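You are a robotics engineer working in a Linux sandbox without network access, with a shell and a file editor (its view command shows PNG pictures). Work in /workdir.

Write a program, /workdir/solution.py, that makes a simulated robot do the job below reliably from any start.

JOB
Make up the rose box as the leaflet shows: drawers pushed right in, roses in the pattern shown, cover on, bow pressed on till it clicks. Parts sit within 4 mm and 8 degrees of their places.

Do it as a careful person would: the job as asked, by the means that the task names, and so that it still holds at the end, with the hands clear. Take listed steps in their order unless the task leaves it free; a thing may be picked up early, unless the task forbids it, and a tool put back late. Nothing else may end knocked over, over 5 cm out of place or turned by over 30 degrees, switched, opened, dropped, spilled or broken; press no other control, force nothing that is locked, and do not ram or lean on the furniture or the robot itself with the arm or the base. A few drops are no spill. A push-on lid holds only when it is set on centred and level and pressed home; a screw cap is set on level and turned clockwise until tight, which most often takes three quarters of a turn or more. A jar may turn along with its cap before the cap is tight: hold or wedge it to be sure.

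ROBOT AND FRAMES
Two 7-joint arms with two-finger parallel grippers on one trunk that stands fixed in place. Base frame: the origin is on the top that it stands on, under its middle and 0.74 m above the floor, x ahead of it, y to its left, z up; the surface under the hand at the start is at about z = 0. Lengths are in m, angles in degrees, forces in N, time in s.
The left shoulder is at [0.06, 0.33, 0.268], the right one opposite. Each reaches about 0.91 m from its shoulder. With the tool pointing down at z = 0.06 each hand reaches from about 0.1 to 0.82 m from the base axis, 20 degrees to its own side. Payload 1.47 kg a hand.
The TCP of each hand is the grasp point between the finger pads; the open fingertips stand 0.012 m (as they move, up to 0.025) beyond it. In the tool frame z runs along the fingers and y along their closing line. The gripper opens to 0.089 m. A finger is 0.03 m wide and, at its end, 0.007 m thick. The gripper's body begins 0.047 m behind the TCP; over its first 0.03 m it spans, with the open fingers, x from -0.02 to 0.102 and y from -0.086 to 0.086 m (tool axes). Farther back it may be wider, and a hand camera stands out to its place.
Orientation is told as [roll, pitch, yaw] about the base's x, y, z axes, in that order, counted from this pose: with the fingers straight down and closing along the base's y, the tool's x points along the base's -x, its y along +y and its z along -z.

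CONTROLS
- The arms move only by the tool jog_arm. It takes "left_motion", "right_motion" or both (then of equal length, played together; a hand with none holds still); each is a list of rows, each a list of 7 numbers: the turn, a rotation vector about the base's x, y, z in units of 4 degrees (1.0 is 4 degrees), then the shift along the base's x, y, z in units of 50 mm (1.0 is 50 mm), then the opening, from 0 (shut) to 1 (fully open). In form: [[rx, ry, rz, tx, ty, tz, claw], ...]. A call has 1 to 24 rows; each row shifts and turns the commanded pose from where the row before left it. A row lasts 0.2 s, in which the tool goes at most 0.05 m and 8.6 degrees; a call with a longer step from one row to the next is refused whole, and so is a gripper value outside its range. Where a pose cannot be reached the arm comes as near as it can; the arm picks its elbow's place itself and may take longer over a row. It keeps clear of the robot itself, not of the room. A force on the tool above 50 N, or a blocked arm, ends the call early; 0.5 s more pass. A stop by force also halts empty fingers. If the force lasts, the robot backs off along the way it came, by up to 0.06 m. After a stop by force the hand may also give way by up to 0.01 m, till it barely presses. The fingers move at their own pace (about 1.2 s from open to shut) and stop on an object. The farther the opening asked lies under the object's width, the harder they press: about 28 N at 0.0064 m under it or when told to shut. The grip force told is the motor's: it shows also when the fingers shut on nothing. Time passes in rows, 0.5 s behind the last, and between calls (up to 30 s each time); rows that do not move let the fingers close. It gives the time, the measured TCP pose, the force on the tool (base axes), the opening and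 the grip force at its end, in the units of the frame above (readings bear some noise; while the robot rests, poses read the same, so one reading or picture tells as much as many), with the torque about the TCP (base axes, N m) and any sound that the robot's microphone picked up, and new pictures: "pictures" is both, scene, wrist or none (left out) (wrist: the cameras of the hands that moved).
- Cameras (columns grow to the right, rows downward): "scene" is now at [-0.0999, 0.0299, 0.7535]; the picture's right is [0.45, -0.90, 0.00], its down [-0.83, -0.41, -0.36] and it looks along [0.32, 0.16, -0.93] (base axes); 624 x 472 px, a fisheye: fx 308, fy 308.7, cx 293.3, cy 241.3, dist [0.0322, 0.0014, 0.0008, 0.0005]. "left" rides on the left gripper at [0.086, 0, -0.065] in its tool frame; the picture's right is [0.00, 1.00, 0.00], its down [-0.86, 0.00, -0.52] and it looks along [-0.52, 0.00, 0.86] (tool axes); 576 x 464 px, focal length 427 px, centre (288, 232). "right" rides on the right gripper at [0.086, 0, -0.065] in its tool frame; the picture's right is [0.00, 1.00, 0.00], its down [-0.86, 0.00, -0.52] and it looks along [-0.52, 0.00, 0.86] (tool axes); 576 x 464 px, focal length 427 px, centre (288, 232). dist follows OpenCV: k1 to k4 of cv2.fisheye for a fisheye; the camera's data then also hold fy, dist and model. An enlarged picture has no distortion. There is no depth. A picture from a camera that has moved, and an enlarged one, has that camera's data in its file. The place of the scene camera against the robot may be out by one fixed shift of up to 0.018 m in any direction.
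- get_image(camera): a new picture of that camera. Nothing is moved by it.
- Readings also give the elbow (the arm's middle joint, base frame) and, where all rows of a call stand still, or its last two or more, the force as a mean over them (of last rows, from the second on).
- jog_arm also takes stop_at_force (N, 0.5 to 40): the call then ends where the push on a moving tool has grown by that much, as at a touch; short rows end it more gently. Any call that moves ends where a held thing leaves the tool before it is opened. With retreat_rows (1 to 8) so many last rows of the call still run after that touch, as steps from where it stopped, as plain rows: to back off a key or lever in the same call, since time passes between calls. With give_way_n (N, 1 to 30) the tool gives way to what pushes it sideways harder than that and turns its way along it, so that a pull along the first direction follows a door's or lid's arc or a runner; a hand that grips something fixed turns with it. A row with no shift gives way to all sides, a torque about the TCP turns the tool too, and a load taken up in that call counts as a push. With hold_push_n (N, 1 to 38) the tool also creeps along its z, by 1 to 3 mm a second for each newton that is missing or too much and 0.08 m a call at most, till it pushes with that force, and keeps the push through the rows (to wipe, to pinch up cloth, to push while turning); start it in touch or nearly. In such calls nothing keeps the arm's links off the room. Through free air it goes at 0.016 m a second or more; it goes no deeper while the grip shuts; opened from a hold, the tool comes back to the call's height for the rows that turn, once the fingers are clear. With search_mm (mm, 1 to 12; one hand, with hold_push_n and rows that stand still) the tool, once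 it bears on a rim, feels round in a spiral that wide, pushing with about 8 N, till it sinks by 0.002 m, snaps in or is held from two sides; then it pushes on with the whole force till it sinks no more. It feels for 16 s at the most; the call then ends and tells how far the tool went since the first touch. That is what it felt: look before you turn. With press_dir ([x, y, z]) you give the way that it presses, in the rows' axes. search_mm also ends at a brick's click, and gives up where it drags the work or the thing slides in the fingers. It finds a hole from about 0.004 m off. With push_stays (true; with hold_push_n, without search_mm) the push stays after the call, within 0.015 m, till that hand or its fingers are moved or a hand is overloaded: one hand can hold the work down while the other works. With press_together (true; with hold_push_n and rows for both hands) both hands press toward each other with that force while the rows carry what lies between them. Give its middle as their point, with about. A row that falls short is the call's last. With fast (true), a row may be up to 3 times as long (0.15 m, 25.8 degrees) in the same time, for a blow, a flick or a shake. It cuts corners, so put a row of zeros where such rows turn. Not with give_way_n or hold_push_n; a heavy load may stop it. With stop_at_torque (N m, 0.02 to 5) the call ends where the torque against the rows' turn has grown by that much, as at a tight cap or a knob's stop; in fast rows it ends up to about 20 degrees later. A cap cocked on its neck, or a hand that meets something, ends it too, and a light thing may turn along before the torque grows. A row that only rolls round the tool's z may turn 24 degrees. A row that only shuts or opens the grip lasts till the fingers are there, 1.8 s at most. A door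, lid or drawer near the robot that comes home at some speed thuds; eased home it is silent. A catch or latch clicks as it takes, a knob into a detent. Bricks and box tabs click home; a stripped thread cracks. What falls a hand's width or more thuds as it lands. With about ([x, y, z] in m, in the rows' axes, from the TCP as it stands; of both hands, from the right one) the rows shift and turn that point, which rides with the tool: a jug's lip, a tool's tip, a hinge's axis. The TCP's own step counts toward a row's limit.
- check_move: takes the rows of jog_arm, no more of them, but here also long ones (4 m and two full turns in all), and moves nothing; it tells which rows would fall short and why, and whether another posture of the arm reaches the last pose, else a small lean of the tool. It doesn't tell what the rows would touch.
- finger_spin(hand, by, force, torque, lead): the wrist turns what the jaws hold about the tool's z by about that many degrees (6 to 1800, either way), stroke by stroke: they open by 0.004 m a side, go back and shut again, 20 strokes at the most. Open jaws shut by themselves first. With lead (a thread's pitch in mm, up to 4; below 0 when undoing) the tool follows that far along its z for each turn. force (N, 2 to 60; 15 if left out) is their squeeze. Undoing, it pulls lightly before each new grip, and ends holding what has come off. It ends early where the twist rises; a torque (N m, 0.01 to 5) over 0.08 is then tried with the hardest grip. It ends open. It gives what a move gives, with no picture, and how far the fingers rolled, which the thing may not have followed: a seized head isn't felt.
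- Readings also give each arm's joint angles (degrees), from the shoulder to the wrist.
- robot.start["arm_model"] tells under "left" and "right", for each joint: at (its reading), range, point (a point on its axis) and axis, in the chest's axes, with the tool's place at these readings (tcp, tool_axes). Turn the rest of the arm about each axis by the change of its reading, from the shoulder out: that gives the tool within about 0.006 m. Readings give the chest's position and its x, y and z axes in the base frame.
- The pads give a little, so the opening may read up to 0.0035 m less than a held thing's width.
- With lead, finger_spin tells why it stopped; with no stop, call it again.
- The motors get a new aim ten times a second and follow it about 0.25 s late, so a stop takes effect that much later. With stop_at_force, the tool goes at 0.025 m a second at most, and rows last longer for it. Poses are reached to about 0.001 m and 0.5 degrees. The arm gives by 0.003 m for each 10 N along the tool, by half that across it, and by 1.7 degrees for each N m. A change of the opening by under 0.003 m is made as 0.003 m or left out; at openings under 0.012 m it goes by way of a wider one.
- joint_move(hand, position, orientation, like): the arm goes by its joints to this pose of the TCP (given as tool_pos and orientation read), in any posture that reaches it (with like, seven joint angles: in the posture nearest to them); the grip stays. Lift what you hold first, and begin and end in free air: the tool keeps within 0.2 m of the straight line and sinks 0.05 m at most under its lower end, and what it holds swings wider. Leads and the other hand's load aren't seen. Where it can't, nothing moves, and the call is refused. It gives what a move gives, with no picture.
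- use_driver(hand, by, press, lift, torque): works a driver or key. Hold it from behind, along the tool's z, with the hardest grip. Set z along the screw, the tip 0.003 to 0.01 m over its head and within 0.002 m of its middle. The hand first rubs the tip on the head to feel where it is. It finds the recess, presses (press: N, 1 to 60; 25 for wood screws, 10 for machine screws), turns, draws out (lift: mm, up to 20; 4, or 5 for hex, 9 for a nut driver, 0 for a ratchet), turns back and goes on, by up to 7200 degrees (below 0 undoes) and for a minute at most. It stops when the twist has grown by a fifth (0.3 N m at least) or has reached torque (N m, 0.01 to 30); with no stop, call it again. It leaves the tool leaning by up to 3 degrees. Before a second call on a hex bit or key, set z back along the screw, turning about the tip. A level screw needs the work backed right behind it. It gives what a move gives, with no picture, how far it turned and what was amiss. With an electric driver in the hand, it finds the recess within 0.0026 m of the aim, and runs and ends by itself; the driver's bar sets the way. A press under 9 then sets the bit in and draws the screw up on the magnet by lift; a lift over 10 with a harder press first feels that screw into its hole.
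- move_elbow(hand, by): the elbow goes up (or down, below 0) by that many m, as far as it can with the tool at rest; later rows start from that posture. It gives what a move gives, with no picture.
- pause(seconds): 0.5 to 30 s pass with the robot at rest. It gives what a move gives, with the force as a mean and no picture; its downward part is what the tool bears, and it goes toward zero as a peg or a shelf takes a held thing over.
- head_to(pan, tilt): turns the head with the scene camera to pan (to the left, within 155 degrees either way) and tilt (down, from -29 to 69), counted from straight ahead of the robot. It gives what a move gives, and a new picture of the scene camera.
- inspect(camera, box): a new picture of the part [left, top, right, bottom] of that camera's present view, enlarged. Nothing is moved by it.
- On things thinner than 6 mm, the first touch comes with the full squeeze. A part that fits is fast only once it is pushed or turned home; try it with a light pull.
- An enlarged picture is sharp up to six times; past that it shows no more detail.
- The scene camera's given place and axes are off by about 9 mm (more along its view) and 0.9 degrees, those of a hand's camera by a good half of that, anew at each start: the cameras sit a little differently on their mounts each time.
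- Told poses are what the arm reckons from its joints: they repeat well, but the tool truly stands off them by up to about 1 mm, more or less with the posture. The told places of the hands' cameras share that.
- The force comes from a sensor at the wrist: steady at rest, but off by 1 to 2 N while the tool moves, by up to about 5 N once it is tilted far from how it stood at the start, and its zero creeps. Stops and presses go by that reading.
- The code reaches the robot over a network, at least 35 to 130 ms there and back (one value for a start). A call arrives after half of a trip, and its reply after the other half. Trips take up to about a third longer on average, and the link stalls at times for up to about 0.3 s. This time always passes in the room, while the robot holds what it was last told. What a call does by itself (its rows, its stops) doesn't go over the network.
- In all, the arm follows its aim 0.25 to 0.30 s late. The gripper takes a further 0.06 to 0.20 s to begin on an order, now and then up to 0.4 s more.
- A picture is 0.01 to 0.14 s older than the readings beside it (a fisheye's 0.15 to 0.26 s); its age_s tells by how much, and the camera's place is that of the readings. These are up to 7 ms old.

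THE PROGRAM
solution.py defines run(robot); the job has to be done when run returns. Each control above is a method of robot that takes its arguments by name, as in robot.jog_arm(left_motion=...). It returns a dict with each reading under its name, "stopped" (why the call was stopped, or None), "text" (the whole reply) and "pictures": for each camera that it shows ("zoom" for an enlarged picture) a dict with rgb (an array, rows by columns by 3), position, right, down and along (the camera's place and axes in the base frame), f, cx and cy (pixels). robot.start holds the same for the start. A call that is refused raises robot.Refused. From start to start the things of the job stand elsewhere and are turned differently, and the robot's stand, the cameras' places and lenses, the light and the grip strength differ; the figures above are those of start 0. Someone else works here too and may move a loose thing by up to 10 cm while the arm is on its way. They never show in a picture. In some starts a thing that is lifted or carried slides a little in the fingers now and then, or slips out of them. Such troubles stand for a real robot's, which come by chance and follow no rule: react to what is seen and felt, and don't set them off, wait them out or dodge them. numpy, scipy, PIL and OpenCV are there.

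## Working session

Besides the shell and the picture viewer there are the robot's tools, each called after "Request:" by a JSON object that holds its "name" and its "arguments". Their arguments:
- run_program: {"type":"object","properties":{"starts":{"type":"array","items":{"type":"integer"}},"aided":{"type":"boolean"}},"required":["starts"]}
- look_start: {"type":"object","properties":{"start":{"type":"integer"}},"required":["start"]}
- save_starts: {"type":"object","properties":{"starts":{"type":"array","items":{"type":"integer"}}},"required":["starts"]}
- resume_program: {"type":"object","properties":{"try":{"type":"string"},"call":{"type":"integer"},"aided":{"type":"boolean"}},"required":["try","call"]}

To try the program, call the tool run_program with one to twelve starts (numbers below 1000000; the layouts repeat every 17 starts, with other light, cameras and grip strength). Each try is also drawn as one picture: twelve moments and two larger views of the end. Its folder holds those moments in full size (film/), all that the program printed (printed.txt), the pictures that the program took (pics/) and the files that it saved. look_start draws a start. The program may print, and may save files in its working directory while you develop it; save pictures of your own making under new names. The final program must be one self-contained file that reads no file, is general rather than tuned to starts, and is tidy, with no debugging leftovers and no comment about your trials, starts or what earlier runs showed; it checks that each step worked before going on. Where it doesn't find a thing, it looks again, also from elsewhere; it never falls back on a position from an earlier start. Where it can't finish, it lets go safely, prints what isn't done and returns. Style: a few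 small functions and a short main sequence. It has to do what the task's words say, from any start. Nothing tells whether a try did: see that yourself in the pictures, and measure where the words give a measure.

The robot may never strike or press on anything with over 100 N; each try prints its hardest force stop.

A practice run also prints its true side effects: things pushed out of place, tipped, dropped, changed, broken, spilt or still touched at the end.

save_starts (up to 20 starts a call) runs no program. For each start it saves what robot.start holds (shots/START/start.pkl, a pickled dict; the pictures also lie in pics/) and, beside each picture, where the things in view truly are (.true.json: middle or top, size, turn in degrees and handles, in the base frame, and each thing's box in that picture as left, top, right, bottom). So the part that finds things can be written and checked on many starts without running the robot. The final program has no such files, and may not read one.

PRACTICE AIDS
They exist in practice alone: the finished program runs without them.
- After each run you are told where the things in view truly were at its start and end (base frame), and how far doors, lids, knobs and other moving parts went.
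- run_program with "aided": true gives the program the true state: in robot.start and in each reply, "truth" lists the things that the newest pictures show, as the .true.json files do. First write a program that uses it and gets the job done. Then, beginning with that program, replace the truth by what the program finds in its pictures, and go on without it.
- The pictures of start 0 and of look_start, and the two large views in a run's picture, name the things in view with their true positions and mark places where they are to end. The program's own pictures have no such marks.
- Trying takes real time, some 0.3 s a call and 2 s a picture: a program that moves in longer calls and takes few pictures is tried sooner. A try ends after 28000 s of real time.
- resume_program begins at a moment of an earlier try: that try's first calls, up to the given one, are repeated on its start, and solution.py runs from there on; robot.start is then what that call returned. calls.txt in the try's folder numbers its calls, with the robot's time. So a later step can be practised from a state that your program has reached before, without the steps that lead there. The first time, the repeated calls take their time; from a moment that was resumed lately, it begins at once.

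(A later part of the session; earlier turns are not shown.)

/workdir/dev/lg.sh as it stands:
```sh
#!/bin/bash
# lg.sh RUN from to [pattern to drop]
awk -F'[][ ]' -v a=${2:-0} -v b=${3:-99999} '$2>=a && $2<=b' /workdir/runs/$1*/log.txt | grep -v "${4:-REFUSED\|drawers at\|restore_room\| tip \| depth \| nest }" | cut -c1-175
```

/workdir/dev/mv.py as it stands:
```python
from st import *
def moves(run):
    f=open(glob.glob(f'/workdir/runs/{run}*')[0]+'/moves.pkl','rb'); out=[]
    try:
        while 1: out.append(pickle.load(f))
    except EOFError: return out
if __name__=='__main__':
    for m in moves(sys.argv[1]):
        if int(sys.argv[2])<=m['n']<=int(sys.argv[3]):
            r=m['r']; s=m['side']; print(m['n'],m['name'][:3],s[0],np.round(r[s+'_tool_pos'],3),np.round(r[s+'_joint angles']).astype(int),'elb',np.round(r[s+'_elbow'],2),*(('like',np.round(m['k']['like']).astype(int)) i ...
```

Request:
{"name": "run_program", "arguments": {"starts": [74,91,75,110,68,72,77,78,84,82], "aided": true}}

```text
start 74: the program ran to its end; ended at 876 s after 513 calls; force stops 0; side effects: none; picture: runs/047_start74/film.png
truly, at the start (base frame, m): rose box middle [0.256, -0.053, 0.037], turned -93.0 degrees; soap drawer middle [0.43, -0.129, 0.015], turned -170.0 degrees; soap drawer middle [0.606, -0.296, 0.015], turned 141.0 degrees; soap rose middle [0.529, 0.236, 0.034], turned 149.0 degrees; soap rose middle [0.436, 0.163, 0.038], turned -87.0 degrees; soap rose middle [0.439, 0.105, 0.038], turned -87.0 degrees; soap rose middle [0.482, 0.311, 0.031], turned -17.0 degrees; soap rose middle [0.378, 0.16, 0.038], turned -87.0 degrees; soap rose middle [0.381, 0.102, 0.038], turned -87.0 degrees; soap rose middle [0.308, 0.4, 0.016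], turned 3.0 degrees; soap rose middle [0.32, 0.158, 0.038], turned -87.0 degrees; soap rose middle [0.323, 0.1, 0.038], turned -87.0 degrees; soap rose middle [0.117, 0.226, 0.031], turned 178.0 degrees; soap rose middle [0.262, 0.155, 0.038], turned -87.0 degrees; soap rose middle [0.265, 0.097, 0.038], turned -87.0 degrees; clear cover middle [0.291, -0.309, 0.037], turned -1.0 degrees
truly, at the end (base frame, m): rose box middle [0.258, -0.054, 0.037], turned -93.0 degrees; soap drawer middle [0.224, -0.002, 0.019], turned -93.0 degrees; soap drawer middle [0.218, -0.102, 0.019], turned -93.0 degrees; soap rose middle [0.21, -0.026, 0.078], turned 161.0 degrees; soap rose middle [0.206, -0.076, 0.078], turned -82.0 degrees; soap rose middle [0.204, -0.126, 0.078], turned -120.0 degrees; soap rose middle [0.256, -0.079, 0.078], turned -79.0 degrees; soap rose middle [0.254, -0.129, 0.078], turned -92.0 degrees; soap rose middle [0.212, 0.024, 0.078], turned -105.0 degrees; soap rose middle [0.313, 0.018, 0.078], turned -14.0 degrees; soap rose middle [0.262, 0.021, 0.078], turned -90.0 degrees; soap rose middle [0.259, -0.029, 0.078], turned -91.0 degrees; soap rose middle [0.304, -0.131, 0.078], turned -109.0 degrees; soap rose middle [0.309, -0.032, 0.078], turned -90.0 degrees; soap rose middle [0.306, -0.082, 0.078], turned -77.0 degrees; clear cover middle [0.257, -0.054, 0.103], turned 87.0 degrees
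Looking again: the left elbow would come too near to a wall.
The rose box is made up.
[513] END real 888s cpu 102s

start 91: the program ran to its end; ended at 934 s after 553 calls; force stops 0; side effects: none; picture: runs/047_start91/film.png
truly, at the start (base frame, m): rose box middle [0.256, -0.053, 0.037], turned -93.0 degrees; soap drawer middle [0.43, -0.129, 0.015], turned -170.0 degrees; soap drawer middle [0.606, -0.296, 0.015], turned 141.0 degrees; soap rose middle [0.529, 0.236, 0.034], turned 149.0 degrees; soap rose middle [0.436, 0.163, 0.038], turned -87.0 degrees; soap rose middle [0.439, 0.105, 0.038], turned -87.0 degrees; soap rose middle [0.482, 0.311, 0.031], turned -17.0 degrees; soap rose middle [0.378, 0.16, 0.038], turned -87.0 degrees; soap rose middle [0.381, 0.102, 0.038], turned -87.0 degrees; soap rose middle [0.32, 0.158, 0.038], turned -87.0 degrees; soap rose middle [0.323, 0.1, 0.038], turned -87.0 degrees; soap rose middle [0.117, 0.226, 0.031], turned 178.0 degrees; soap rose middle [0.262, 0.155, 0.038], turned -87.0 degrees; soap rose middle [0.265, 0.097, 0.038], turned -87.0 degrees; clear cover middle [0.291, -0.309, 0.037], turned -1.0 degrees; dotted bow middle [0.422, 0.01, 0.015], turned -96.0 degrees
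truly, at the end (base frame, m): rose box middle [0.265, -0.058, 0.037], turned -95.0 degrees; soap drawer middle [0.232, -0.005, 0.019], turned -95.0 degrees; soap drawer middle [0.224, -0.104, 0.019], turned -95.0 degrees; soap rose middle [0.218, -0.03, 0.078], turned 130.0 degrees; soap rose middle [0.214, -0.079, 0.078], turned -77.0 degrees; soap rose middle [0.21, -0.129, 0.078], turned -108.0 degrees; soap rose middle [0.263, -0.084, 0.078], turned 23.0 degrees; soap rose middle [0.259, -0.133, 0.078], turned -78.0 degrees; soap rose middle [0.221, 0.02, 0.078], turned -107.0 degrees; soap rose middle [0.321, 0.012, 0.078], turned -39.0 degrees; soap rose middle [0.272, 0.017, 0.078], turned -92.0 degrees; soap rose middle [0.268, -0.033, 0.078], turned -46.0 degrees; soap rose middle [0.309, -0.137, 0.078], turned -90.0 degrees; soap rose middle [0.317, -0.038, 0.078], turned -92.0 degrees; soap rose middle [0.313, -0.087, 0.078], turned -79.0 degrees; clear cover middle [0.265, -0.059, 0.103], turned 85.0 degrees
Looking again: a bow is not where it was.
Looking again: a red rose is not where it was.
The rose box is made up.
[553] END real 1004s cpu 161s

start 75: the program ran to its end; ended at 714 s after 421 calls; force stops 0; side effects: none; picture: runs/047_start75/film.png
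truly, at the start (base frame, m): rose box middle [0.296, 0.344, 0.037], turned 11.0 degrees; soap drawer middle [0.486, 0.244, 0.015], turned 170.0 degrees; soap drawer middle [0.426, 0.085, 0.015], turned -174.0 degrees; soap rose middle [0.422, 0.611, 0.038], turned -90.0 degrees; soap rose middle [0.422, 0.553, 0.038], turned -90.0 degrees; soap rose middle [0.417, 0.691, 0.031], turned 8.0 degrees; soap rose middle [0.364, 0.553, 0.038], turned -90.0 degrees; soap rose middle [0.306, 0.611, 0.038], turned -90.0 degrees; soap rose middle [0.306, 0.553, 0.038], turned -90.0 degrees; soap rose middle [0.306, 0.495, 0.038], turned -90.0 degrees; soap rose middle [0.271, 0.693, 0.031], turned 118.0 degrees; soap rose middle [0.087, 0.515, 0.031], turned -1.0 degrees; clear cover middle [0.225, 0.108, 0.037], turned -9.0 degrees; dotted bow middle [0.475, 0.384, 0.015], turned -105.0 degrees; header card middle [0.468, -0.115, 0.069], turned -90.0 degrees; rose tester bottle middle [0.361, -0.046, 0.037], turned -90.0 degrees
truly, at the end (base frame, m): rose box middle [0.297, 0.355, 0.037], turned 12.0 degrees; soap drawer middle [0.353, 0.328, 0.019], turned 11.0 degrees; soap drawer middle [0.255, 0.309, 0.019], turned 12.0 degrees; soap rose middle [0.282, 0.301, 0.078], turned -154.0 degrees; soap rose middle [0.332, 0.311, 0.078], turned -58.0 degrees; soap rose middle [0.233, 0.291, 0.078], turned 132.0 degrees; soap rose middle [0.214, 0.389, 0.078], turned -23.0 degrees; soap rose middle [0.223, 0.339, 0.078], turned 177.0 degrees; soap rose middle [0.381, 0.32, 0.078], turned -63.0 degrees; soap rose middle [0.322, 0.36, 0.078], turned -124.0 degrees; soap rose middle [0.371, 0.37, 0.078], turned -93.0 degrees; soap rose middle [0.273, 0.351, 0.078], turned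 -113.0 degrees; soap rose middle [0.36, 0.418, 0.078], turned 69.0 degrees; soap rose middle [0.262, 0.399, 0.078], turned -64.0 degrees; soap rose middle [0.312, 0.409, 0.078], turned 26.0 degrees; clear cover middle [0.298, 0.355, 0.103], turned 12.0 degrees
The rose box is made up.
[421] END real 722s cpu 67s

start 110: the program ran to its end; ended at 650 s after 363 calls; force stops 0; side effects: rb drawer1 is still touched; rb cover is still touched; picture: runs/047_start110/film.png
truly, at the start (base frame, m): rose box middle [0.278, 0.307, 0.037], turned 7.0 degrees; soap drawer middle [0.419, 0.111, 0.015], turned 175.0 degrees; soap drawer middle [0.498, 0.081, 0.015], turned -180.0 degrees; soap rose middle [0.493, 0.61, 0.031], turned 123.0 degrees; soap rose middle [0.422, 0.553, 0.038], turned -90.0 degrees; soap rose middle [0.422, 0.318, 0.016], turned 118.0 degrees; soap rose middle [0.364, 0.611, 0.038], turned -90.0 degrees; soap rose middle [0.364, 0.553, 0.038], turned -90.0 degrees; soap rose middle [0.364, 0.495, 0.038], turned -90.0 degrees; soap rose middle [0.306, 0.553, 0.038], turned -90.0 degrees; soap rose middle [0.306, 0.495, 0.038], turned -90.0 degrees; soap rose middle [0.248, 0.553, 0.038], turned -90.0 degrees; clear cover middle [0.242, 0.102, 0.037], turned -5.0 degrees; dotted bow middle [0.467, 0.305, 0.015], turned 161.0 degrees; header card middle [0.468, -0.115, 0.069], turned -90.0 degrees; rose carrier middle [0.335, 0.553, 0.017], turned -90.0 degrees
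truly, at the end (base frame, m): rose box middle [0.253, 0.226, 0.037], turned 8.0 degrees; soap drawer middle [0.307, 0.196, 0.019], turned 8.0 degrees; soap drawer middle [0.208, 0.228, 0.271], turned 6.0 degrees; soap rose middle [0.493, 0.61, 0.031], turned 123.0 degrees; soap rose middle [0.422, 0.553, 0.038], turned -90.0 degrees; soap rose middle [0.422, 0.318, 0.016], turned 118.0 degrees; soap rose middle [0.364, 0.611, 0.038], turned -90.0 degrees; soap rose middle [0.364, 0.553, 0.038], turned -90.0 degrees; soap rose middle [0.364, 0.495, 0.038], turned -90.0 degrees; clear cover middle [0.053, 0.74, 0.365], turned 33.0 degrees; dotted bow middle [0.467, 0.305, 0.015], turned 161.0 degrees; honey tester bottle middle [0.269, -0.046, 0.037], turned -90.0 degrees; lilac tester bottle middle [0.315, -0.046, 0.037], turned -90.0 degrees; rose tester bottle middle [0.361, -0.046, 0.037], turned -90.0 degrees; fern tester bottle middle [0.269, -0.094, 0.037], turned -90.0 degrees; bottle block middle [0.315, -0.07, 0.01], turned -90.0 degrees
Looking again: there is no room to put the cover down.
Looking again: the right hand has lost hold of the drawer.
Looking again: a drawer is not where it was.
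[363]    text: the left upper arm leant on something, up to 8 N
[363] END real 850s cpu 151s

start 68: the program ran to its end; ended at 866 s after 510 calls; force stops 0; side effects: none; picture: runs/047_start68/film.png
truly, at the start (base frame, m): rose box middle [0.251, -0.096, 0.037], turned 9.0 degrees; soap drawer middle [0.429, -0.132, 0.015], turned -175.0 degrees; soap drawer middle [0.508, -0.316, 0.015], turned -174.0 degrees; soap rose middle [0.391, 0.299, 0.031], turned 35.0 degrees; soap rose middle [0.34, 0.134, 0.038], turned -95.0 degrees; soap rose middle [0.335, 0.077, 0.038], turned -95.0 degrees; soap rose middle [0.288, 0.197, 0.038], turned -95.0 degrees; soap rose middle [0.283, 0.14, 0.038], turned -95.0 degrees; soap rose middle [0.277, 0.082, 0.038], turned -95.0 degrees; soap rose middle [0.239, 0.381, 0.016], turned -13.0 degrees; soap rose middle [0.225, 0.145, 0.038], turned -95.0 degrees; soap rose middle [0.219, 0.087, 0.038], turned -95.0 degrees; soap rose middle [0.306, 0.283, 0.031], turned -19.0 degrees; soap rose middle [0.167, 0.15, 0.038], turned -95.0 degrees; soap rose middle [0.162, 0.093, 0.038], turned -95.0 degrees; clear cover middle [0.302, -0.296, 0.037], turned -1.0 degrees
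truly, at the end (base frame, m): rose box middle [0.257, -0.087, 0.037], turned 2.0 degrees; soap rose middle [0.282, -0.086, 0.078], turned -22.0 degrees; soap rose middle [0.332, -0.085, 0.078], turned -89.0 degrees; soap rose middle [0.183, -0.14, 0.078], turned -45.0 degrees; soap rose middle [0.234, -0.138, 0.078], turned -96.0 degrees; soap rose middle [0.231, -0.038, 0.078], turned -99.0 degrees; soap rose middle [0.28, -0.036, 0.078], turned -76.0 degrees; soap rose middle [0.181, -0.04, 0.078], turned -143.0 degrees; soap rose middle [0.182, -0.089, 0.078], turned -123.0 degrees; soap rose middle [0.232, -0.088, 0.078], turned -94.0 degrees; soap rose middle [0.33, -0.035, 0.078], turned -15.0 degrees; soap rose middle [0.283, -0.136, 0.078], turned -91.0 degrees; soap rose middle [0.333, -0.135, 0.078], turned -93.0 degrees; clear cover middle [0.256, -0.087, 0.103], turned -178.0 degrees; dotted bow middle [0.256, -0.087, 0.135], turned -8.0 degrees; tester bar middle [0.3, -0.715, 0.017], turned -90.0 degrees
Looking again: a drawer has missed its slot.
The rose box is made up.
[510] END real 906s cpu 80s

start 72: the program ran to its end; ended at 1064 s after 596 calls; force stops 0; side effects: none; picture: runs/047_start72/film.png
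truly, at the start (base frame, m): rose box middle [0.319, 0.126, 0.037], turned -98.0 degrees; soap drawer middle [0.459, 0.078, 0.015], turned 178.0 degrees; soap drawer middle [0.517, -0.13, 0.015], turned 159.0 degrees; soap rose middle [0.464, 0.407, 0.038], turned -91.0 degrees; soap rose middle [0.464, 0.349, 0.038], turned -91.0 degrees; soap rose middle [0.463, 0.291, 0.038], turned -91.0 degrees; soap rose middle [0.472, 0.472, 0.031], turned -3.0 degrees; soap rose middle [0.406, 0.35, 0.038], turned -91.0 degrees; soap rose middle [0.405, 0.292, 0.038], turned -91.0 degrees; soap rose middle [0.346, 0.474, 0.031], turned 82.0 degrees; soap rose middle [0.348, 0.35, 0.038], turned -91.0 degrees; soap rose middle [0.347, 0.292, 0.038], turned -91.0 degrees; soap rose middle [0.153, 0.176, 0.031], turned -2.0 degrees; clear cover middle [0.309, -0.101, 0.037], turned -5.0 degrees; dotted bow middle [0.48, 0.215, 0.015], turned -90.0 degrees; rose carrier middle [0.377, 0.35, 0.017], turned -91.0 degrees
truly, at the end (base frame, m): rose box middle [0.323, 0.13, 0.037], turned -94.0 degrees; soap drawer middle [0.289, 0.182, 0.019], turned -94.0 degrees; soap drawer middle [0.282, 0.083, 0.019], turned -94.0 degrees; soap rose middle [0.275, 0.158, 0.078], turned -65.0 degrees; soap rose middle [0.317, 0.054, 0.078], turned -95.0 degrees; soap rose middle [0.268, 0.058, 0.078], turned -118.0 degrees; soap rose middle [0.368, 0.051, 0.078], turned 3.0 degrees; soap rose middle [0.329, 0.204, 0.078], turned -95.0 degrees; soap rose middle [0.279, 0.208, 0.078], turned -108.0 degrees; soap rose middle [0.378, 0.2, 0.078], turned 72.0 degrees; soap rose middle [0.375, 0.151, 0.078], turned -110.0 degrees; soap rose middle [0.324, 0.154, 0.078], turned -50.0 degrees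; soap rose middle [0.322, 0.105, 0.078], turned 142.0 degrees; soap rose middle [0.272, 0.108, 0.078], turned 99.0 degrees; soap rose middle [0.371, 0.1, 0.078], turned -7.0 degrees; clear cover middle [0.324, 0.129, 0.103], turned -94.0 degrees
Looking again: a drawer had to be worked free.
Looking again: the right hand has lost hold of the drawer.
Looking again: the left arm was held up.
The rose box is made up.
[596] END real 1049s cpu 155s

start 77: the program ran to its end; ended at 685 s after 420 calls; force stops 0; side effects: none; picture: runs/047_start77/film.png
truly, at the start (base frame, m): rose box middle [0.286, -0.088, 0.037], turned 84.0 degrees; soap drawer middle [0.458, -0.119, 0.015], turned -171.0 degrees; soap drawer middle [0.551, -0.321, 0.015], turned 100.0 degrees; soap rose middle [0.486, 0.287, 0.031], turned 158.0 degrees; soap rose middle [0.517, 0.164, 0.031], turned -137.0 degrees; soap rose middle [0.422, 0.095, 0.038], turned -90.0 degrees; soap rose middle [0.378, 0.278, 0.031], turned 10.0 degrees; soap rose middle [0.364, 0.153, 0.038], turned -90.0 degrees; soap rose middle [0.364, 0.095, 0.038], turned -90.0 degrees; soap rose middle [0.283, 0.334, 0.031], turned -122.0 degrees; soap rose middle [0.306, 0.153, 0.038], turned -90.0 degrees; soap rose middle [0.306, 0.095, 0.038], turned -90.0 degrees; soap rose middle [0.116, 0.207, 0.031], turned 33.0 degrees; soap rose middle [0.248, 0.153, 0.038], turned -90.0 degrees; soap rose middle [0.248, 0.095, 0.038], turned -90.0 degrees; clear cover middle [0.335, -0.303, 0.037], turned 0.0 degrees
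truly, at the end (base frame, m): rose box middle [0.277, -0.088, 0.037], turned 84.0 degrees; soap rose middle [0.324, -0.118, 0.078], turned -142.0 degrees; soap rose middle [0.328, -0.068, 0.078], turned 69.0 degrees; soap rose middle [0.333, -0.019, 0.078], turned -111.0 degrees; soap rose middle [0.22, -0.158, 0.078], turned 6.0 degrees; soap rose middle [0.285, -0.014, 0.078], turned -95.0 degrees; soap rose middle [0.319, -0.168, 0.078], turned -51.0 degrees; soap rose middle [0.279, -0.063, 0.078], turned -118.0 degrees; soap rose middle [0.27, -0.163, 0.078], turned -126.0 degrees; soap rose middle [0.275, -0.113, 0.078], turned -95.0 degrees; soap rose middle [0.234, -0.009, 0.078], turned 27.0 degrees; soap rose middle [0.225, -0.108, 0.078], turned -109.0 degrees; soap rose middle [0.23, -0.059, 0.078], turned -110.0 degrees; clear cover middle [0.278, -0.088, 0.103], turned 84.0 degrees; dotted bow middle [0.278, -0.088, 0.135], turned -29.0 degrees; tester bar middle [0.3, -0.715, 0.017], turned -90.0 degrees
The rose box is made up.
[420] END real 706s cpu 77s

start 78: the program ran to its end; ended at 802 s after 479 calls; force stops 0; side effects: none; picture: runs/047_start78/film.png
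truly, at the start (base frame, m): rose box middle [0.21, -0.045, 0.037], turned 176.0 degrees; soap drawer middle [0.459, -0.124, 0.015], turned 50.0 degrees; soap drawer middle [0.462, -0.268, 0.015], turned 154.0 degrees; soap rose middle [0.457, 0.283, 0.031], turned 130.0 degrees; soap rose middle [0.422, 0.153, 0.038], turned -90.0 degrees; soap rose middle [0.422, 0.095, 0.038], turned -90.0 degrees; soap rose middle [0.322, 0.314, 0.031], turned -167.0 degrees; soap rose middle [0.364, 0.153, 0.038], turned -90.0 degrees; soap rose middle [0.364, 0.095, 0.038], turned -90.0 degrees; soap rose middle [0.306, 0.211, 0.038], turned -90.0 degrees; soap rose middle [0.306, 0.153, 0.038], turned -90.0 degrees; soap rose middle [0.306, 0.095, 0.038], turned -90.0 degrees; soap rose middle [0.248, 0.153, 0.038], turned -90.0 degrees; soap rose middle [0.103, 0.132, 0.031], turned -32.0 degrees; clear cover middle [0.27, -0.255, 0.037], turned -177.0 degrees; dotted bow middle [0.389, 0.008, 0.015], turned -75.0 degrees
truly, at the end (base frame, m): rose box middle [0.215, -0.04, 0.037], turned 179.0 degrees; soap rose middle [0.19, -0.039, 0.078], turned 131.0 degrees; soap rose middle [0.191, 0.01, 0.078], turned -166.0 degrees; soap rose middle [0.14, 0.012, 0.078], turned 167.0 degrees; soap rose middle [0.288, -0.091, 0.078], turned -152.0 degrees; soap rose middle [0.14, -0.038, 0.078], turned -91.0 degrees; soap rose middle [0.291, 0.008, 0.078], turned -92.0 degrees; soap rose middle [0.241, 0.009, 0.078], turned -61.0 degrees; soap rose middle [0.29, -0.041, 0.078], turned -91.0 degrees; soap rose middle [0.24, -0.04, 0.078], turned -92.0 degrees; soap rose middle [0.138, -0.088, 0.078], turned 106.0 degrees; soap rose middle [0.239, -0.091, 0.078], turned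 -91.0 degrees; soap rose middle [0.188, -0.089, 0.078], turned -19.0 degrees; clear cover middle [0.216, -0.039, 0.103], turned 179.0 degrees; dotted bow middle [0.216, -0.039, 0.135], turned -76.0 degrees; header card middle [0.468, -0.515, 0.069], turned -90.0 degrees
Looking again: the fingers met something above a purple rose.
The rose box is made up.
[479] END real 817s cpu 73s

start 84: the program ran to its end; ended at 685 s after 414 calls; force stops 0; side effects: none; picture: runs/047_start84/film.png
truly, at the start (base frame, m): rose box middle [0.328, -0.081, 0.037], turned -88.0 degrees; soap drawer middle [0.478, -0.109, 0.015], turned -176.0 degrees; soap drawer middle [0.517, -0.307, 0.015], turned 160.0 degrees; soap rose middle [0.515, 0.19, 0.031], turned 135.0 degrees; soap rose middle [0.428, 0.15, 0.038], turned -89.0 degrees; soap rose middle [0.429, 0.092, 0.038], turned -89.0 degrees; soap rose middle [0.526, 0.292, 0.031], turned -172.0 degrees; soap rose middle [0.37, 0.149, 0.038], turned -89.0 degrees; soap rose middle [0.371, 0.091, 0.038], turned -89.0 degrees; soap rose middle [0.396, 0.314, 0.031], turned 29.0 degrees; soap rose middle [0.312, 0.148, 0.038], turned -89.0 degrees; soap rose middle [0.313, 0.09, 0.038], turned -89.0 degrees; soap rose middle [0.135, 0.189, 0.031], turned 131.0 degrees; soap rose middle [0.254, 0.147, 0.038], turned -89.0 degrees; soap rose middle [0.214, 0.069, 0.031], turned -4.0 degrees; clear cover middle [0.311, -0.314, 0.037], turned 0.0 degrees
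truly, at the end (base frame, m): rose box middle [0.336, -0.077, 0.037], turned -88.0 degrees; soap drawer middle [0.301, -0.128, 0.019], turned -88.0 degrees; soap drawer middle [0.297, -0.029, 0.019], turned -88.0 degrees; soap rose middle [0.285, -0.054, 0.078], turned -147.0 degrees; soap rose middle [0.287, -0.103, 0.078], turned -71.0 degrees; soap rose middle [0.289, -0.154, 0.078], turned -116.0 degrees; soap rose middle [0.337, -0.102, 0.078], turned -157.0 degrees; soap rose middle [0.333, -0.002, 0.078], turned -87.0 degrees; soap rose middle [0.283, -0.004, 0.078], turned -86.0 degrees; soap rose middle [0.389, -0.149, 0.078], turned 32.0 degrees; soap rose middle [0.385, -0.05, 0.078], turned -101.0 degrees; soap rose middle [0.336, -0.052, 0.078], turned -25.0 degrees; soap rose middle [0.384, 0.0, 0.078], turned 137.0 degrees; soap rose middle [0.339, -0.151, 0.078], turned -101.0 degrees; soap rose middle [0.387, -0.1, 0.078], turned -2.0 degrees; clear cover middle [0.337, -0.077, 0.103], turned -88.0 degrees
The rose box is made up.
[414] END real 779s cpu 130s

start 82: the program ran to its end; ended at 782 s after 471 calls; force stops 0; side effects: none; picture: runs/047_start82/film.png
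truly, at the start (base frame, m): rose box middle [0.248, -0.077, 0.037], turned -98.0 degrees; soap drawer middle [0.414, -0.141, 0.015], turned 11.0 degrees; soap drawer middle [0.516, -0.28, 0.015], turned -176.0 degrees; soap rose middle [0.495, 0.214, 0.038], turned -90.0 degrees; soap rose middle [0.495, 0.156, 0.038], turned -90.0 degrees; soap rose middle [0.495, 0.098, 0.038], turned -90.0 degrees; soap rose middle [0.392, 0.296, 0.031], turned 30.0 degrees; soap rose middle [0.437, 0.156, 0.038], turned -90.0 degrees; soap rose middle [0.437, 0.098, 0.038], turned -90.0 degrees; soap rose middle [0.313, 0.33, 0.031], turned -42.0 degrees; soap rose middle [0.379, 0.156, 0.038], turned -90.0 degrees; soap rose middle [0.379, 0.098, 0.038], turned -90.0 degrees; soap rose middle [0.072, 0.231, 0.031], turned 94.0 degrees; soap rose middle [0.321, 0.156, 0.038], turned -90.0 degrees; soap rose middle [0.189, 0.145, 0.031], turned 116.0 degrees; clear cover middle [0.323, -0.317, 0.037], turned 1.0 degrees
truly, at the end (base frame, m): rose box middle [0.256, -0.082, 0.037], turned -97.0 degrees; soap drawer middle [0.224, -0.027, 0.019], turned -97.0 degrees; soap drawer middle [0.212, -0.126, 0.019], turned -97.0 degrees; soap rose middle [0.209, -0.051, 0.078], turned -52.0 degrees; soap rose middle [0.203, -0.099, 0.078], turned -97.0 degrees; soap rose middle [0.197, -0.15, 0.078], turned -112.0 degrees; soap rose middle [0.296, -0.162, 0.078], turned 53.0 degrees; soap rose middle [0.246, -0.156, 0.078], turned -112.0 degrees; soap rose middle [0.216, -0.001, 0.078], turned -102.0 degrees; soap rose middle [0.252, -0.107, 0.078], turned 8.0 degrees; soap rose middle [0.265, -0.007, 0.078], turned -97.0 degrees; soap rose middle [0.259, -0.057, 0.078],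 turned -52.0 degrees; soap rose middle [0.315, -0.013, 0.078], turned 160.0 degrees; soap rose middle [0.308, -0.063, 0.078], turned -82.0 degrees; soap rose middle [0.302, -0.113, 0.078], turned 108.0 degrees; clear cover middle [0.256, -0.081, 0.103], turned 83.0 degrees
Looking again: the right hand has lost hold of the drawer.
The rose box is made up.
[471] END real 774s cpu 51s
```

```bash
cd /workdir/dev; bash lg.sh 047_start110 0 400 "REFUSED\|drawers at\|restore_room" | cut -c1-165; python3 mv.py 047_start110 350 363 | cut -c1-150
```

```text
[56 90s] surveyed walls [0.71, 0.85, 2.0] missing {} real 94s
[56 90s] == make_room real 94 cpu 14
[56 90s] room 5.5 [0. 0. 0.] [cover(0.242,0.102,0.000 y-6 s0.50)<-0.2,-0.0 -1.2>] left 3
[56 90s] set aside cover(0.242,0.102,0.000 y-6 s0.50)<-0.2,-0.0 -1.2> left [0.61 0.03 0.  ] 2.0 180
[60 126s] hover cover(0.242,0.102,0.000 y-6 s0.39)<0.1,-0.0 -1.0> [ 0.0007 -0.0004  0.    ] 0.82
[73 149s] TROUBLE there is no room to put the cover down | unload:1679 < set_aside:1665 < clear_away:2077 < <genexpr>:2093
[99 196s] surveyed walls [0.71, 0.85, 2.0] missing {} real 295s
[99 196s] == make_room real 295 cpu 88
[99 196s] room 5.3 [ 0.   -0.06  0.  ] [] right 15
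[112 225s] == fetch [12 13] real 334 cpu 94
[112 225s] plan drawer(0.417,0.105,0.000 y175 s0.63)<-1.3,0.0 0.2> right 13 3.0 180
[118 232s] hover drawer(0.417,0.104,0.000 y175 s0.74)<-1.5,-0.1 0.2> [0.     0.0003 0.    ] 0.5
[125 245s] check_box 0.0004 0.79 0.79
[136 268s] drawer out 0.0413 0.0007
[146 288s] drawer out -0.0008 -0.0009
[146 288s] == fetch [12] real 406 cpu 96
[146 288s] plan drawer(0.497,0.075,0.000 y-180 s0.61)<-0.9,0.4 0.0> right 12 5.6 168
[152 292s] hover drawer(0.497,0.075,0.000 y-179 s0.70)<-0.8,0.3 0.6> [-0.0002  0.0003  0.    ] 0.46
[158 303s]    text: heard: thud
[158 303s]    text: stopped (right hand): the held thing left the tool; the commanded pose is now the measured one
[158 303s] TROUBLE the right hand has lost hold of the drawer | call:871 < swing:1038 < <genexpr>:1089 < travel:1089
[180 336s] surveyed walls [0.71, 0.85, 2.0] missing {} real 469s
[180 336s] == make_room real 469 cpu 105
[180 336s] room 2.9 [ 0.   -0.03  0.  ] [] right 6
[212 396s] == fetch [12] real 536 cpu 110
[212 396s] plan drawer(0.465,0.097,0.000 y166 s0.61)<-0.7,0.3 -0.6> right 12 3.3 180
[218 407s] hover drawer(0.465,0.097,0.000 y167 s0.64)<-0.2,0.2 0.0> [ 0.0002 -0.0003  0.    ] 0.48
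[233 432s] == fetch [12] real 578 cpu 113
[233 432s] plan drawer(0.470,0.110,0.000 y-45 s0.00)<0.4,-0.6 0.0> right 12 5.1 180
[240 441s] hover drawer(0.469,0.111,0.000 y-45 s0.69)<-0.4,-0.0 0.0> [-0.0006 -0.0003  0.    ] 0.49
[255 465s] == fetch [12] real 616 cpu 116
[255 465s] plan drawer(0.470,0.110,0.000 y-45 s0.00)<-0.6,-0.6 0.0> right 12 7.6 180
[262 478s] hover drawer(0.470,0.111,0.000 y-46 s0.70)<-1.0,0.3 -0.6> [ 0.0088 -0.0195  0.    ] 0.04
[262 478s] TROUBLE a drawer is not where it was | hover:1575 < take:1580 < fetch:2178
[280 507s] surveyed walls [0.71, 0.85, 2.0] missing {} real 672s
[280 507s] == make_room real 672 cpu 127
[280 507s] room 3.2 [-0.03  -0.015  0.   ] [] right 9
[293 531s] == fetch [12] real 705 cpu 132
[293 531s] plan drawer(0.491,0.179,0.000 y-45 s0.66)<-0.7,0.1 0.2> right 12 4.0 180
[299 537s] hover drawer(0.491,0.179,0.000 y-45 s0.69)<-0.8,0.1 0.2> [-0.0004  0.0002  0.    ] 0.51
[313 560s] == fetch [12] real 739 cpu 134
[313 560s] set aside drawer(0.470,0.110,0.000 y-45 s0.00)<0.4,-0.6 0.0> right [0.41 0.07 0.  ] 8.0 180
[318 572s] hover drawer(0.470,0.110,0.000 y-45 s0.67)<0.2,-0.1 0.0> [-0.0005  0.      0.    ] 0.49
[327 590s] == fetch [12] real 775 cpu 139
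[327 590s] plan drawer(0.410,0.070,0.000 y-90 s0.00)<-0.5,0.0 0.0> right 12 6.3 180
[334 599s] hover drawer(0.410,0.070,0.000 y-90 s0.68)<-0.3,-0.1 0.0> [0.0005 0.0002 0.    ] 0.48
[349 621s] == fetch [12] real 811 cpu 142
[349 621s] plan drawer(0.470,0.110,0.000 y-45 s0.00)<0.4,-0.6 0.0> right 12 9.1 180
[356 638s] hover drawer(0.471,0.110,0.000 y-45 s0.69)<0.5,-0.2 0.0> [-0.0013 -0.0008  0.    ] 0.49
[363 650s]    text: the left upper arm leant on something, up to 8 N
[363 650s] END real 850s cpu 151s
350 joi r [0.27  0.196 0.225] [ -2  21  69 114   7  42 -62] elb [ 0.18 -0.29  0.53] like [ -2  21  69 114   7  42 -62] 
351 jog r [0.27  0.195 0.225] [ -2  21  69 114   7  42 -62] elb [ 0.18 -0.29  0.53] [ 0.8 -0.5  0.7] 0.0889 
353 joi r [0.451 0.091 0.144] [   2   38   56   97  -35   64 -156] elb [ 0.26 -0.28  0.48] like [   2   38   57   97  -35   64 -156] 
355 jog r [0.447 0.087 0.072] [   4   43   52  102  -40   56 -153] elb [ 0.28 -0.27  0.46] [ 0.5 -0.9  1.3] 0.0889 
357 jog r [0.447 0.087 0.072] [   4   43   52  102  -40   56 -153] elb [ 0.28 -0.27  0.46] [ 0.5 -0.9  1.4] 0.0707 
358 jog r [0.447 0.087 0.033] [   6   46   48  102  -43   52 -151] elb [ 0.29 -0.26  0.44] [ 0.7 -0.6  0.8] 0.0707 
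359 jog r [0.447 0.087 0.033] [   6   46   48  102  -43   52 -151] elb [ 0.29 -0.26  0.44] [ 0.9 -0.4  1. ] 0.0551 
360 jog r [0.447 0.087 0.084] [   4   42   52  101  -39   57 -154] elb [ 0.27 -0.27  0.47] [ 0.4 -0.6 -0.1] 0.0551 
361 jog r [0.447 0.087 0.123] [   2   38   55  100  -36   61 -156] elb [ 0.26 -0.28  0.48] [ 0.7 -0.9 -0.1] 0.0551 
362 joi r [0.45  0.101 0.286] [   5   30   65   87  -44   82 -133] elb [ 0.22 -0.27  0.51] like [   4   31   67   87  -45   83 -132] 
363 joi r [0.211 0.201 0.29 ] [  19   59  100   83  -60  102 -168] elb [ 0.28 -0.2   0.43] like [  20   61  103   84  -62  104 -168] 
```

```bash
cd /workdir && wc -l src/* && cat src/40_handling*
```

```text
    56 src/00_head.py
   166 src/10_geometry.py
   139 src/15_camera.py
   312 src/16_things.py
   115 src/17_table.py
   371 src/20_arm.py
   256 src/30_survey.py
   297 src/40_handling.py
   263 src/50_fitting.py
   167 src/60_room.py
   119 src/90_main.py
  2261 total


# ---------------------------------------------------------------- taking and putting down

@dataclass
class Grip:
    """How things of a kind are held."""
    point: tuple  # between the fingers' ends, in the thing's axes
    depth: float  # of that point beyond the TCP
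    wide: float  # the gap that clears the thing
    tight: float  # the gap that is asked for to hold it
    width: tuple  # least and most of the gap that holds it
    lift: float  # the height that frees it from where it stands
    spins: range  # turns about its own z that leave it the same


GRIPS = {
    "drawer": Grip((0, -0.033, 0.017), 0.016, 0.071, 0.0515, (0.0535, 0.06), 0.05, range(1)),
    "cover": Grip((0, 0, 0.064), 0.018, 0.04, 0.004, (0.008, 0.018), 0.07, range(0, 360, 180)),
    "bow": Grip((0, 0, 0.019), 0.018, 0.045, 0.008, (0.013, 0.032), 0.04, range(0, 360, 30)),
    **dict.fromkeys(COLOURS, Grip((0, 0, 0), 0.02, 0.05, 0.0266, (0.0288, 0.039), 0.055, range(0, 360, 15))),
}


def open_gap(thing):
    """The gap that clears a thing; on the box, the fingers have to pass between the roses."""
    return 0.042 if thing.is_rose and thing.pos[2] > FOAM_Z else GRIPS[thing.kind].wide


def seats_for(thing, seats):
    return [seat for seat in seats if SEATS[seat][0] == thing.kind]


def lean(axes):
    return np.degrees(np.arccos(np.clip(-axes[2, 2], -1, 1)))


def grip_pose(thing, axes):
    grip = GRIPS[thing.kind]
    return thing.place(grip.point) - grip.depth * axes[:, 2], axes


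def holds(thing):
    """The ways in which a thing can lie in the hand, each with a cost; the cheapest first."""
    if thing.is_rose:
        nods = range(-60, 61, 15) if thing.tilt < 10 else range(-170, 171, 10)
        angles = [(0.02 * abs(nod) + 0.6 * (nod > 0), 0, nod) for nod in nods]
    else:
        yaws = {"drawer": (90, -90), "cover": range(0, 180, 30), "bow": [0]}[thing.kind]
        nods = (0, 12, -12, 24, -24) if thing.kind == "drawer" else (0, 14, -14)
        angles = [(0.06 * abs(nod), yaw, nod) for nod, yaw in product(nods, yaws)]
    model = Thing(thing.kind, np.zeros(3))
    return [(cost, model.seen_from(*grip_pose(model, tool_axes(yaw, nod)))) for cost, yaw, nod in sorted(angles)]


def tool_pose(held, goal):
    """Where the tool is when what it holds is at a goal."""
    axes = goal.axes @ held.axes.T
    return goal.pos - axes @ held.pos, axes


def tool_poses(held, goal, slope=0.2):
    """The same for each spin that leaves the thing as it is, as far as the fingers point down and close about level."""
    poses = (tool_pose(held, replace(goal, axes=goal.axes @ turn("Z", spin))) for spin in GRIPS[goal.kind].spins)
    return [(pos, axes) for pos, axes in poses if lean(axes) < 68 and abs(axes[2, 1]) < slope]


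def looking_down(axes):
    """Tool axes to look with before a grip: its own, or more upright ones if the camera would look along the table."""
    if axes[2, 0] > -0.1:
        return [axes]
    return [tool_axes(heading(-axes[:, 0]), nod) for nod in ((0,) if axes[2, 0] > -0.45 else (0, -18))]


def take_moves(arm, held, thing):
    grip, moves = GRIPS[thing.kind], []
    target, distance = {"cover": (thing.pos + 0.05 * UP, 0.3), "drawer": (thing.pos + 0.02 * UP, 0.22)}.get(
        thing.kind, (thing.place(grip.point), 0.2))
    skews = (0, 12, -12, 24, -24) if 45 < thing.tilt < 145 else [0]  # a lying rose turns as the fingers shut
    for (_, square_axes), skew in product(tool_poses(held, thing, 0.2 + 0.32 * (thing.tilt > 45)), skews):
        pos, axes = grip_pose(thing, turn("Z", skew) @ square_axes)
        cost = 0.06 * abs(skew) + 0.03 * max(lean(axes) - 45, 0) + 4 * abs(axes[2, 1])
        for rank, sighting in enumerate(looking_down(axes)):
            poses = [aimed(sighting, target, distance), (pos + 0.04 * UP, axes), (pos, axes)]
            moves.append(Move(arm, poses, cost + 0.5 * rank, open_gap(thing), lift=grip.lift + 0.04))
    return moves


def can_take(arms, thing, ignore):
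    return any(best_move(take_moves(arm, held, thing), ignore) for (_, held), arm in product(holds(thing), arms))


def put_moves(arm, held, goal):
    grip = GRIPS[goal.kind]
    return [Move(arm, [(pos + height * UP, axes) for height in (grip.lift + 0.04, 0.012, 0)], 0, grip.wide, held)
            for pos, axes in tool_poses(held, goal)]


@dataclass
class Plan:
    """An arm takes a thing so that it lies in the hand in a way that suits a goal."""
    cost: float
    arm: Arm
    thing: Thing
    held: Thing
    goal: object


def can_carry(taking, putting):
    """Whether the arm has a way from the end of one move to the start of the next, with the other arm at its rest."""
    arm, other, (pos, axes) = copy(taking.arm), copy(taking.arm.other), taking.poses[-1]
    lifted = inverse(arm.side, pos + taking.lift * UP, axes)
    arm.other, arm.held = other, putting.held
    arm.readings = other.readings = {**arm.readings, other.side + "_joint angles": other.home.postures[0],
                                     arm.side + "_joint angles": lifted[norm(lifted - taking.postures[0]).argmin()]}
    return bool(arm.route(putting.postures, []))


def plans(arms, thing, goals, moves_to, ignore=()):
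    """Plans to take a thing to one of the goals, where moves_to(arm, held, goal) are the moves that put it there."""
    ignore = [thing, *ignore]
    for (cost, held), arm in product(holds(thing), sorted(arms, key=lambda arm: norm(thing.pos - SHOULDER[arm.side]))):
        suits = any(moves_to(arm, held, goal) for goal in goals)
        taking = suits and best_move(take_moves(arm, held, thing), ignore)
        for goal in goals if taking else ():
            putting = best_move(moves_to(arm, held, goal), ignore)
            if putting and (thing.kind != "cover" or can_carry(taking, putting)):
                yield Plan(cost + taking.cost + putting.cost, arm, thing, held, goal)


def good_plan(options, enough=2.2):
    """The first of the plans that is cheap enough, a bar that drops with each one; else the cheapest, or None."""
    best = None
    for count, option in enumerate(options):
        best = option if best is None or option.cost < best.cost else best
        if best.cost < enough + 0.3 * count:
            break
    return best


def hover(plan):
    """Brings the open fingers just above a thing, looking twice on the way; gives the thing as it is seen."""
    arm, thing, table = plan.arm, plan.thing, plan.arm.table
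    move = begin(take_moves(arm, plan.held, thing), [thing])
    if not move:
        raise Trouble(f"there is no way to a {NAMES[thing.kind]}")
    arm.set_gap(FULL_GAP)
    seen = sight(table, [arm.view()], thing)
    if seen and seen.kind == thing.kind and norm((seen.pos - thing.pos)[:2]) < 0.015:
        swivel = wrap(seen.yaw - thing.yaw, 180) * (thing.kind == "drawer" or 10 < thing.tilt < 150)
        pos, axes = grip_pose(seen, turn("Z", swivel) @ move.poses[-1][1])
        hand = placed(hand_balls(FULL_GAP), pos + 0.04 * UP, axes)
        if clearance(hand, STAND).min() < 0.03 or clearance(hand, table.solids([thing])).min() < 0.012:
            arm.set_gap(move.gap)
        arm.go(pos + 0.04 * UP, axes)
        close = search([arm.view()], [replace(seen, kind="peg") if seen.kind == "cover" else seen], 0.02, 0.0012)[0]
        _say('hover', _err(seen), (close.pos - seen.pos).round(4), round(close.score, 2))
        if close.score > 0.2 and norm(close.pos - seen.pos) < 0.008:
            return table.update(thing, seen.moved((close.pos - seen.pos) * (0.5 if axes[2, 0] > -0.3 else 0)))
    raise Trouble(f"a {NAMES[thing.kind]} is not where it was")


def take(plan):
    """Takes a thing and lifts it; tells if it did, as the thing may turn out to lie otherwise."""
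    arm, grip, thing = plan.arm, GRIPS[plan.thing.kind], hover(plan)
    pos, axes = grip_pose(thing, arm.axes)
    if thing.axes[:, 2] @ plan.thing.axes[:, 2] < 0.9:
        arm.go(arm.pos + 0.05 * UP)
        return False
    arm.set_gap(open_gap(thing))
    if arm.feel(pos, axes, force=4, expected=0.004) and 0.004 < arm.pos[2] - pos[2] < 0.008:  # a finger grazes it
        arm.feel(pos, axes, force=8)
    if arm.pos[2] > pos[2] + 0.004:
        raise Trouble(f"the fingers met something above a {NAMES[thing.kind]}")
    if not grip.width[0] < arm.set_gap(grip.tight) < grip.width[1]:
        arm.set_gap(open_gap(thing))
        raise Trouble(f"the fingers missed a {NAMES[thing.kind]}")
    arm.table.things.remove(thing)
    axes = arm.axes.T @ thing.axes
    axes = plan.held.axes if thing.kind == "drawer" else turning(axes[:, 2], axes[:, 2] * [1, 0, 1]) @ axes
    point = (thing.place(grip.point) - arm.pos) @ arm.axes * [1, 0, 1]
    arm.held = replace(thing, pos=point - axes @ grip.point, axes=axes)
    arm.go(arm.pos + grip.lift * UP, step=0.012)
    arm.go(arm.pos + 0.04 * UP)
    return True


def put_down(arm, goal):
    """Sets what the hand holds on the table; tells if the arm found a way there, and the place free."""
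    move = begin(put_moves(arm, arm.held, goal))
    if not move:
        return False
    pos, axes = move.poses[-1]
    if arm.feel(pos - 0.004 * UP, axes) and arm.pos[2] > pos[2] + 0.015:
        arm.table.reserved.append(goal)
        arm.go(*move.poses[0])
        return False
    arm.release(GRIPS[goal.kind].wide)
    arm.table.things.append(goal)
    arm.go(arm.pos + 0.09 * UP, step=0.015)
    return True


def tipped(rose, tilt):
    return [Thing(rose.kind, 0.02 * UP, turn("ZY", way, tilt)) for way in range(0, 360, 45)]


def resting_poses(thing):
    """How a thing can rest on the table, at the origin. A rose lies."""
    if thing.is_rose:
        return tipped(thing, 100 if thing.tilt > 120 else 80)
    yaws = {"drawer": range(0, 360, 45), "cover": (0, 45, 90, 135, thing.yaw), "bow": [0]}[thing.kind]
    return [Thing(thing.kind, np.zeros(3)).turned(yaw) for yaw in yaws]


def spots(table, thing, models, near):
    """Poses for a thing on bare table, well apart from each other; roomy ones near a point and in easy reach first."""
    places = lattice((0.25, 0.6), 0.02) + [0.36, 0.05, 0]
    options = []
    for model in models:
        room = table.free_room(placed(model.balls(), places, np.eye(3)), [thing], 0.015)
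        costs = 4 * norm(places - near) + 8 * (abs(places[:, 0] - 0.375) - 0.125).clip(0)
        costs += 20 * (0.08 - room).clip(0) + 25 * (0.03 - room).clip(0) + 3 * (room < 0.008)
        options += [(cost, model.moved(place)) for cost, place in zip(costs[room > 0.003], places[room > 0.003])]
    given = []
    for _, spot in sorted(options, key=lambda option: option[0]):
        if all(norm(spot.pos - other.pos) > 0.07 or abs(spot.axes - other.axes).max() > 0.9 for other in given):
            given.append(spot)
            yield spot


def relays(bench, thing, onward):
    """Plans that take a thing to bare spots; with onward, their costs include taking it from there to its seat."""
    table, arms = bench.table, bench.free_arms
    seats = seats_for(thing, table.box.open_seats(range(len(SEATS))))[:1]
    for spot in islice(spots(table, thing, resting_poses(thing), at_height(thing.pos + table.box.pos, 0) / 2), 24):
        plan = good_plan(plans(arms, thing, [spot], put_moves))
        rest = plan and onward and good_plan(plans(arms, spot, seats, seat_moves, [thing]), 4)
        if rest or plan and not onward:
            yield replace(plan, cost=plan.cost + (rest.cost if rest else 0))


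def set_aside(bench, thing, onward=True, worst=np.inf):
    """Moves a thing to a bare spot; tells if there was a way to, at less than a cost."""
    plan = can_take(bench.free_arms, thing, [thing]) and good_plan(relays(bench, thing, onward), 7 if onward else 4)
    if not plan or plan.cost > worst:
        return False
    _say('set aside', _err(thing), plan.arm.side, plan.goal.pos.round(2), round(plan.cost, 1), round(lean(plan.held.axes * -1)))
    if take(plan) and not put_down(plan.arm, plan.goal):
        unload(plan.arm)
    return True


def unload(arm):
    """Puts what the hand holds on a bare spot; a rose is set on its rim or stood up only if it can't be laid down."""
    thing, near = arm.load, at_height(arm.table.box.pos, 0)
    choices = [resting_poses(thing)]
    if thing.is_rose:
        choices = [tipped(thing, tilt) for tilt in (80, 100, 115, 140)] + [[Thing(thing.kind, HEAD_TO_TIP * UP)]]
    for models in choices:
        models = [model for model in models if tool_poses(arm.held, model)]
        if any(put_down(arm, spot) for spot in islice(spots(arm.table, thing, models, near), 60)):
            return
    raise Trouble(f"there is no room to put the {NAMES[thing.kind]} down")


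def nudge_moves(table, arms, thing, shift):
    """Moves that bring shut fingers down beside a thing and push it along."""
    way, balls = unit(shift), thing.balls()
    behind = ((balls[:, :3] - thing.pos) @ way - balls[:, 3]).min()
    start = at_height(thing.pos, table.floor(thing.pos) + 0.012) + (behind - 0.024) * way
    for arm, yaw, nod in product(arms, range(0, 360, 90), (0, 15, -15, 30, -30)):
        axes = tool_axes(heading(way) + yaw, nod)
        tips = (start + 0.1 * UP, start, start + shift + 0.012 * way)
        yield Move(arm, [(tip - 0.022 * axes[:, 2], axes) for tip in tips], 0.02 * abs(nod) + 0.5 * (yaw % 180 == 0), 0)


def nudge(table, arms, thing):
    """Pushes a thing that can't be taken toward where it can."""
    def cost(shift):
        return 8 * norm(shift) + 40 * max(0.05 - table.free_room(thing.moved(shift).balls(), [thing]), 0)

    ways = [turn("Z", thing.yaw + angle)[:, 0] for angle in range(0, 360, 90 if thing.kind == "drawer" else 30)]
    shifts = sorted((length * way for way, length in product(ways, (0.04, 0.08, 0.12))), key=cost)
    shifts = (shift for shift in shifts if table.can_slide(thing, shift))
    shifts = list(islice((shift for shift in shifts if best_move(nudge_moves(table, arms, thing, shift), [thing])), 6))
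    if not shifts:
        raise Trouble(f"a {NAMES[thing.kind]} is out of reach")
    shift = next((shift for shift in shifts if can_take(arms, thing.moved(shift), [thing])), shifts[0])
    _say('nudge', _err(thing), shift.round(3), len(shifts))
    move = begin(nudge_moves(table, arms, thing, shift), [thing])
    if move:
        arm, (start, axes), (end, _) = move.arm, *move.poses[1:]
        arm.set_gap(0)
        if not arm.feel(start, axes):
            arm.feel(end, axes, force=6)
            table.update(thing, thing.moved(shift))
```

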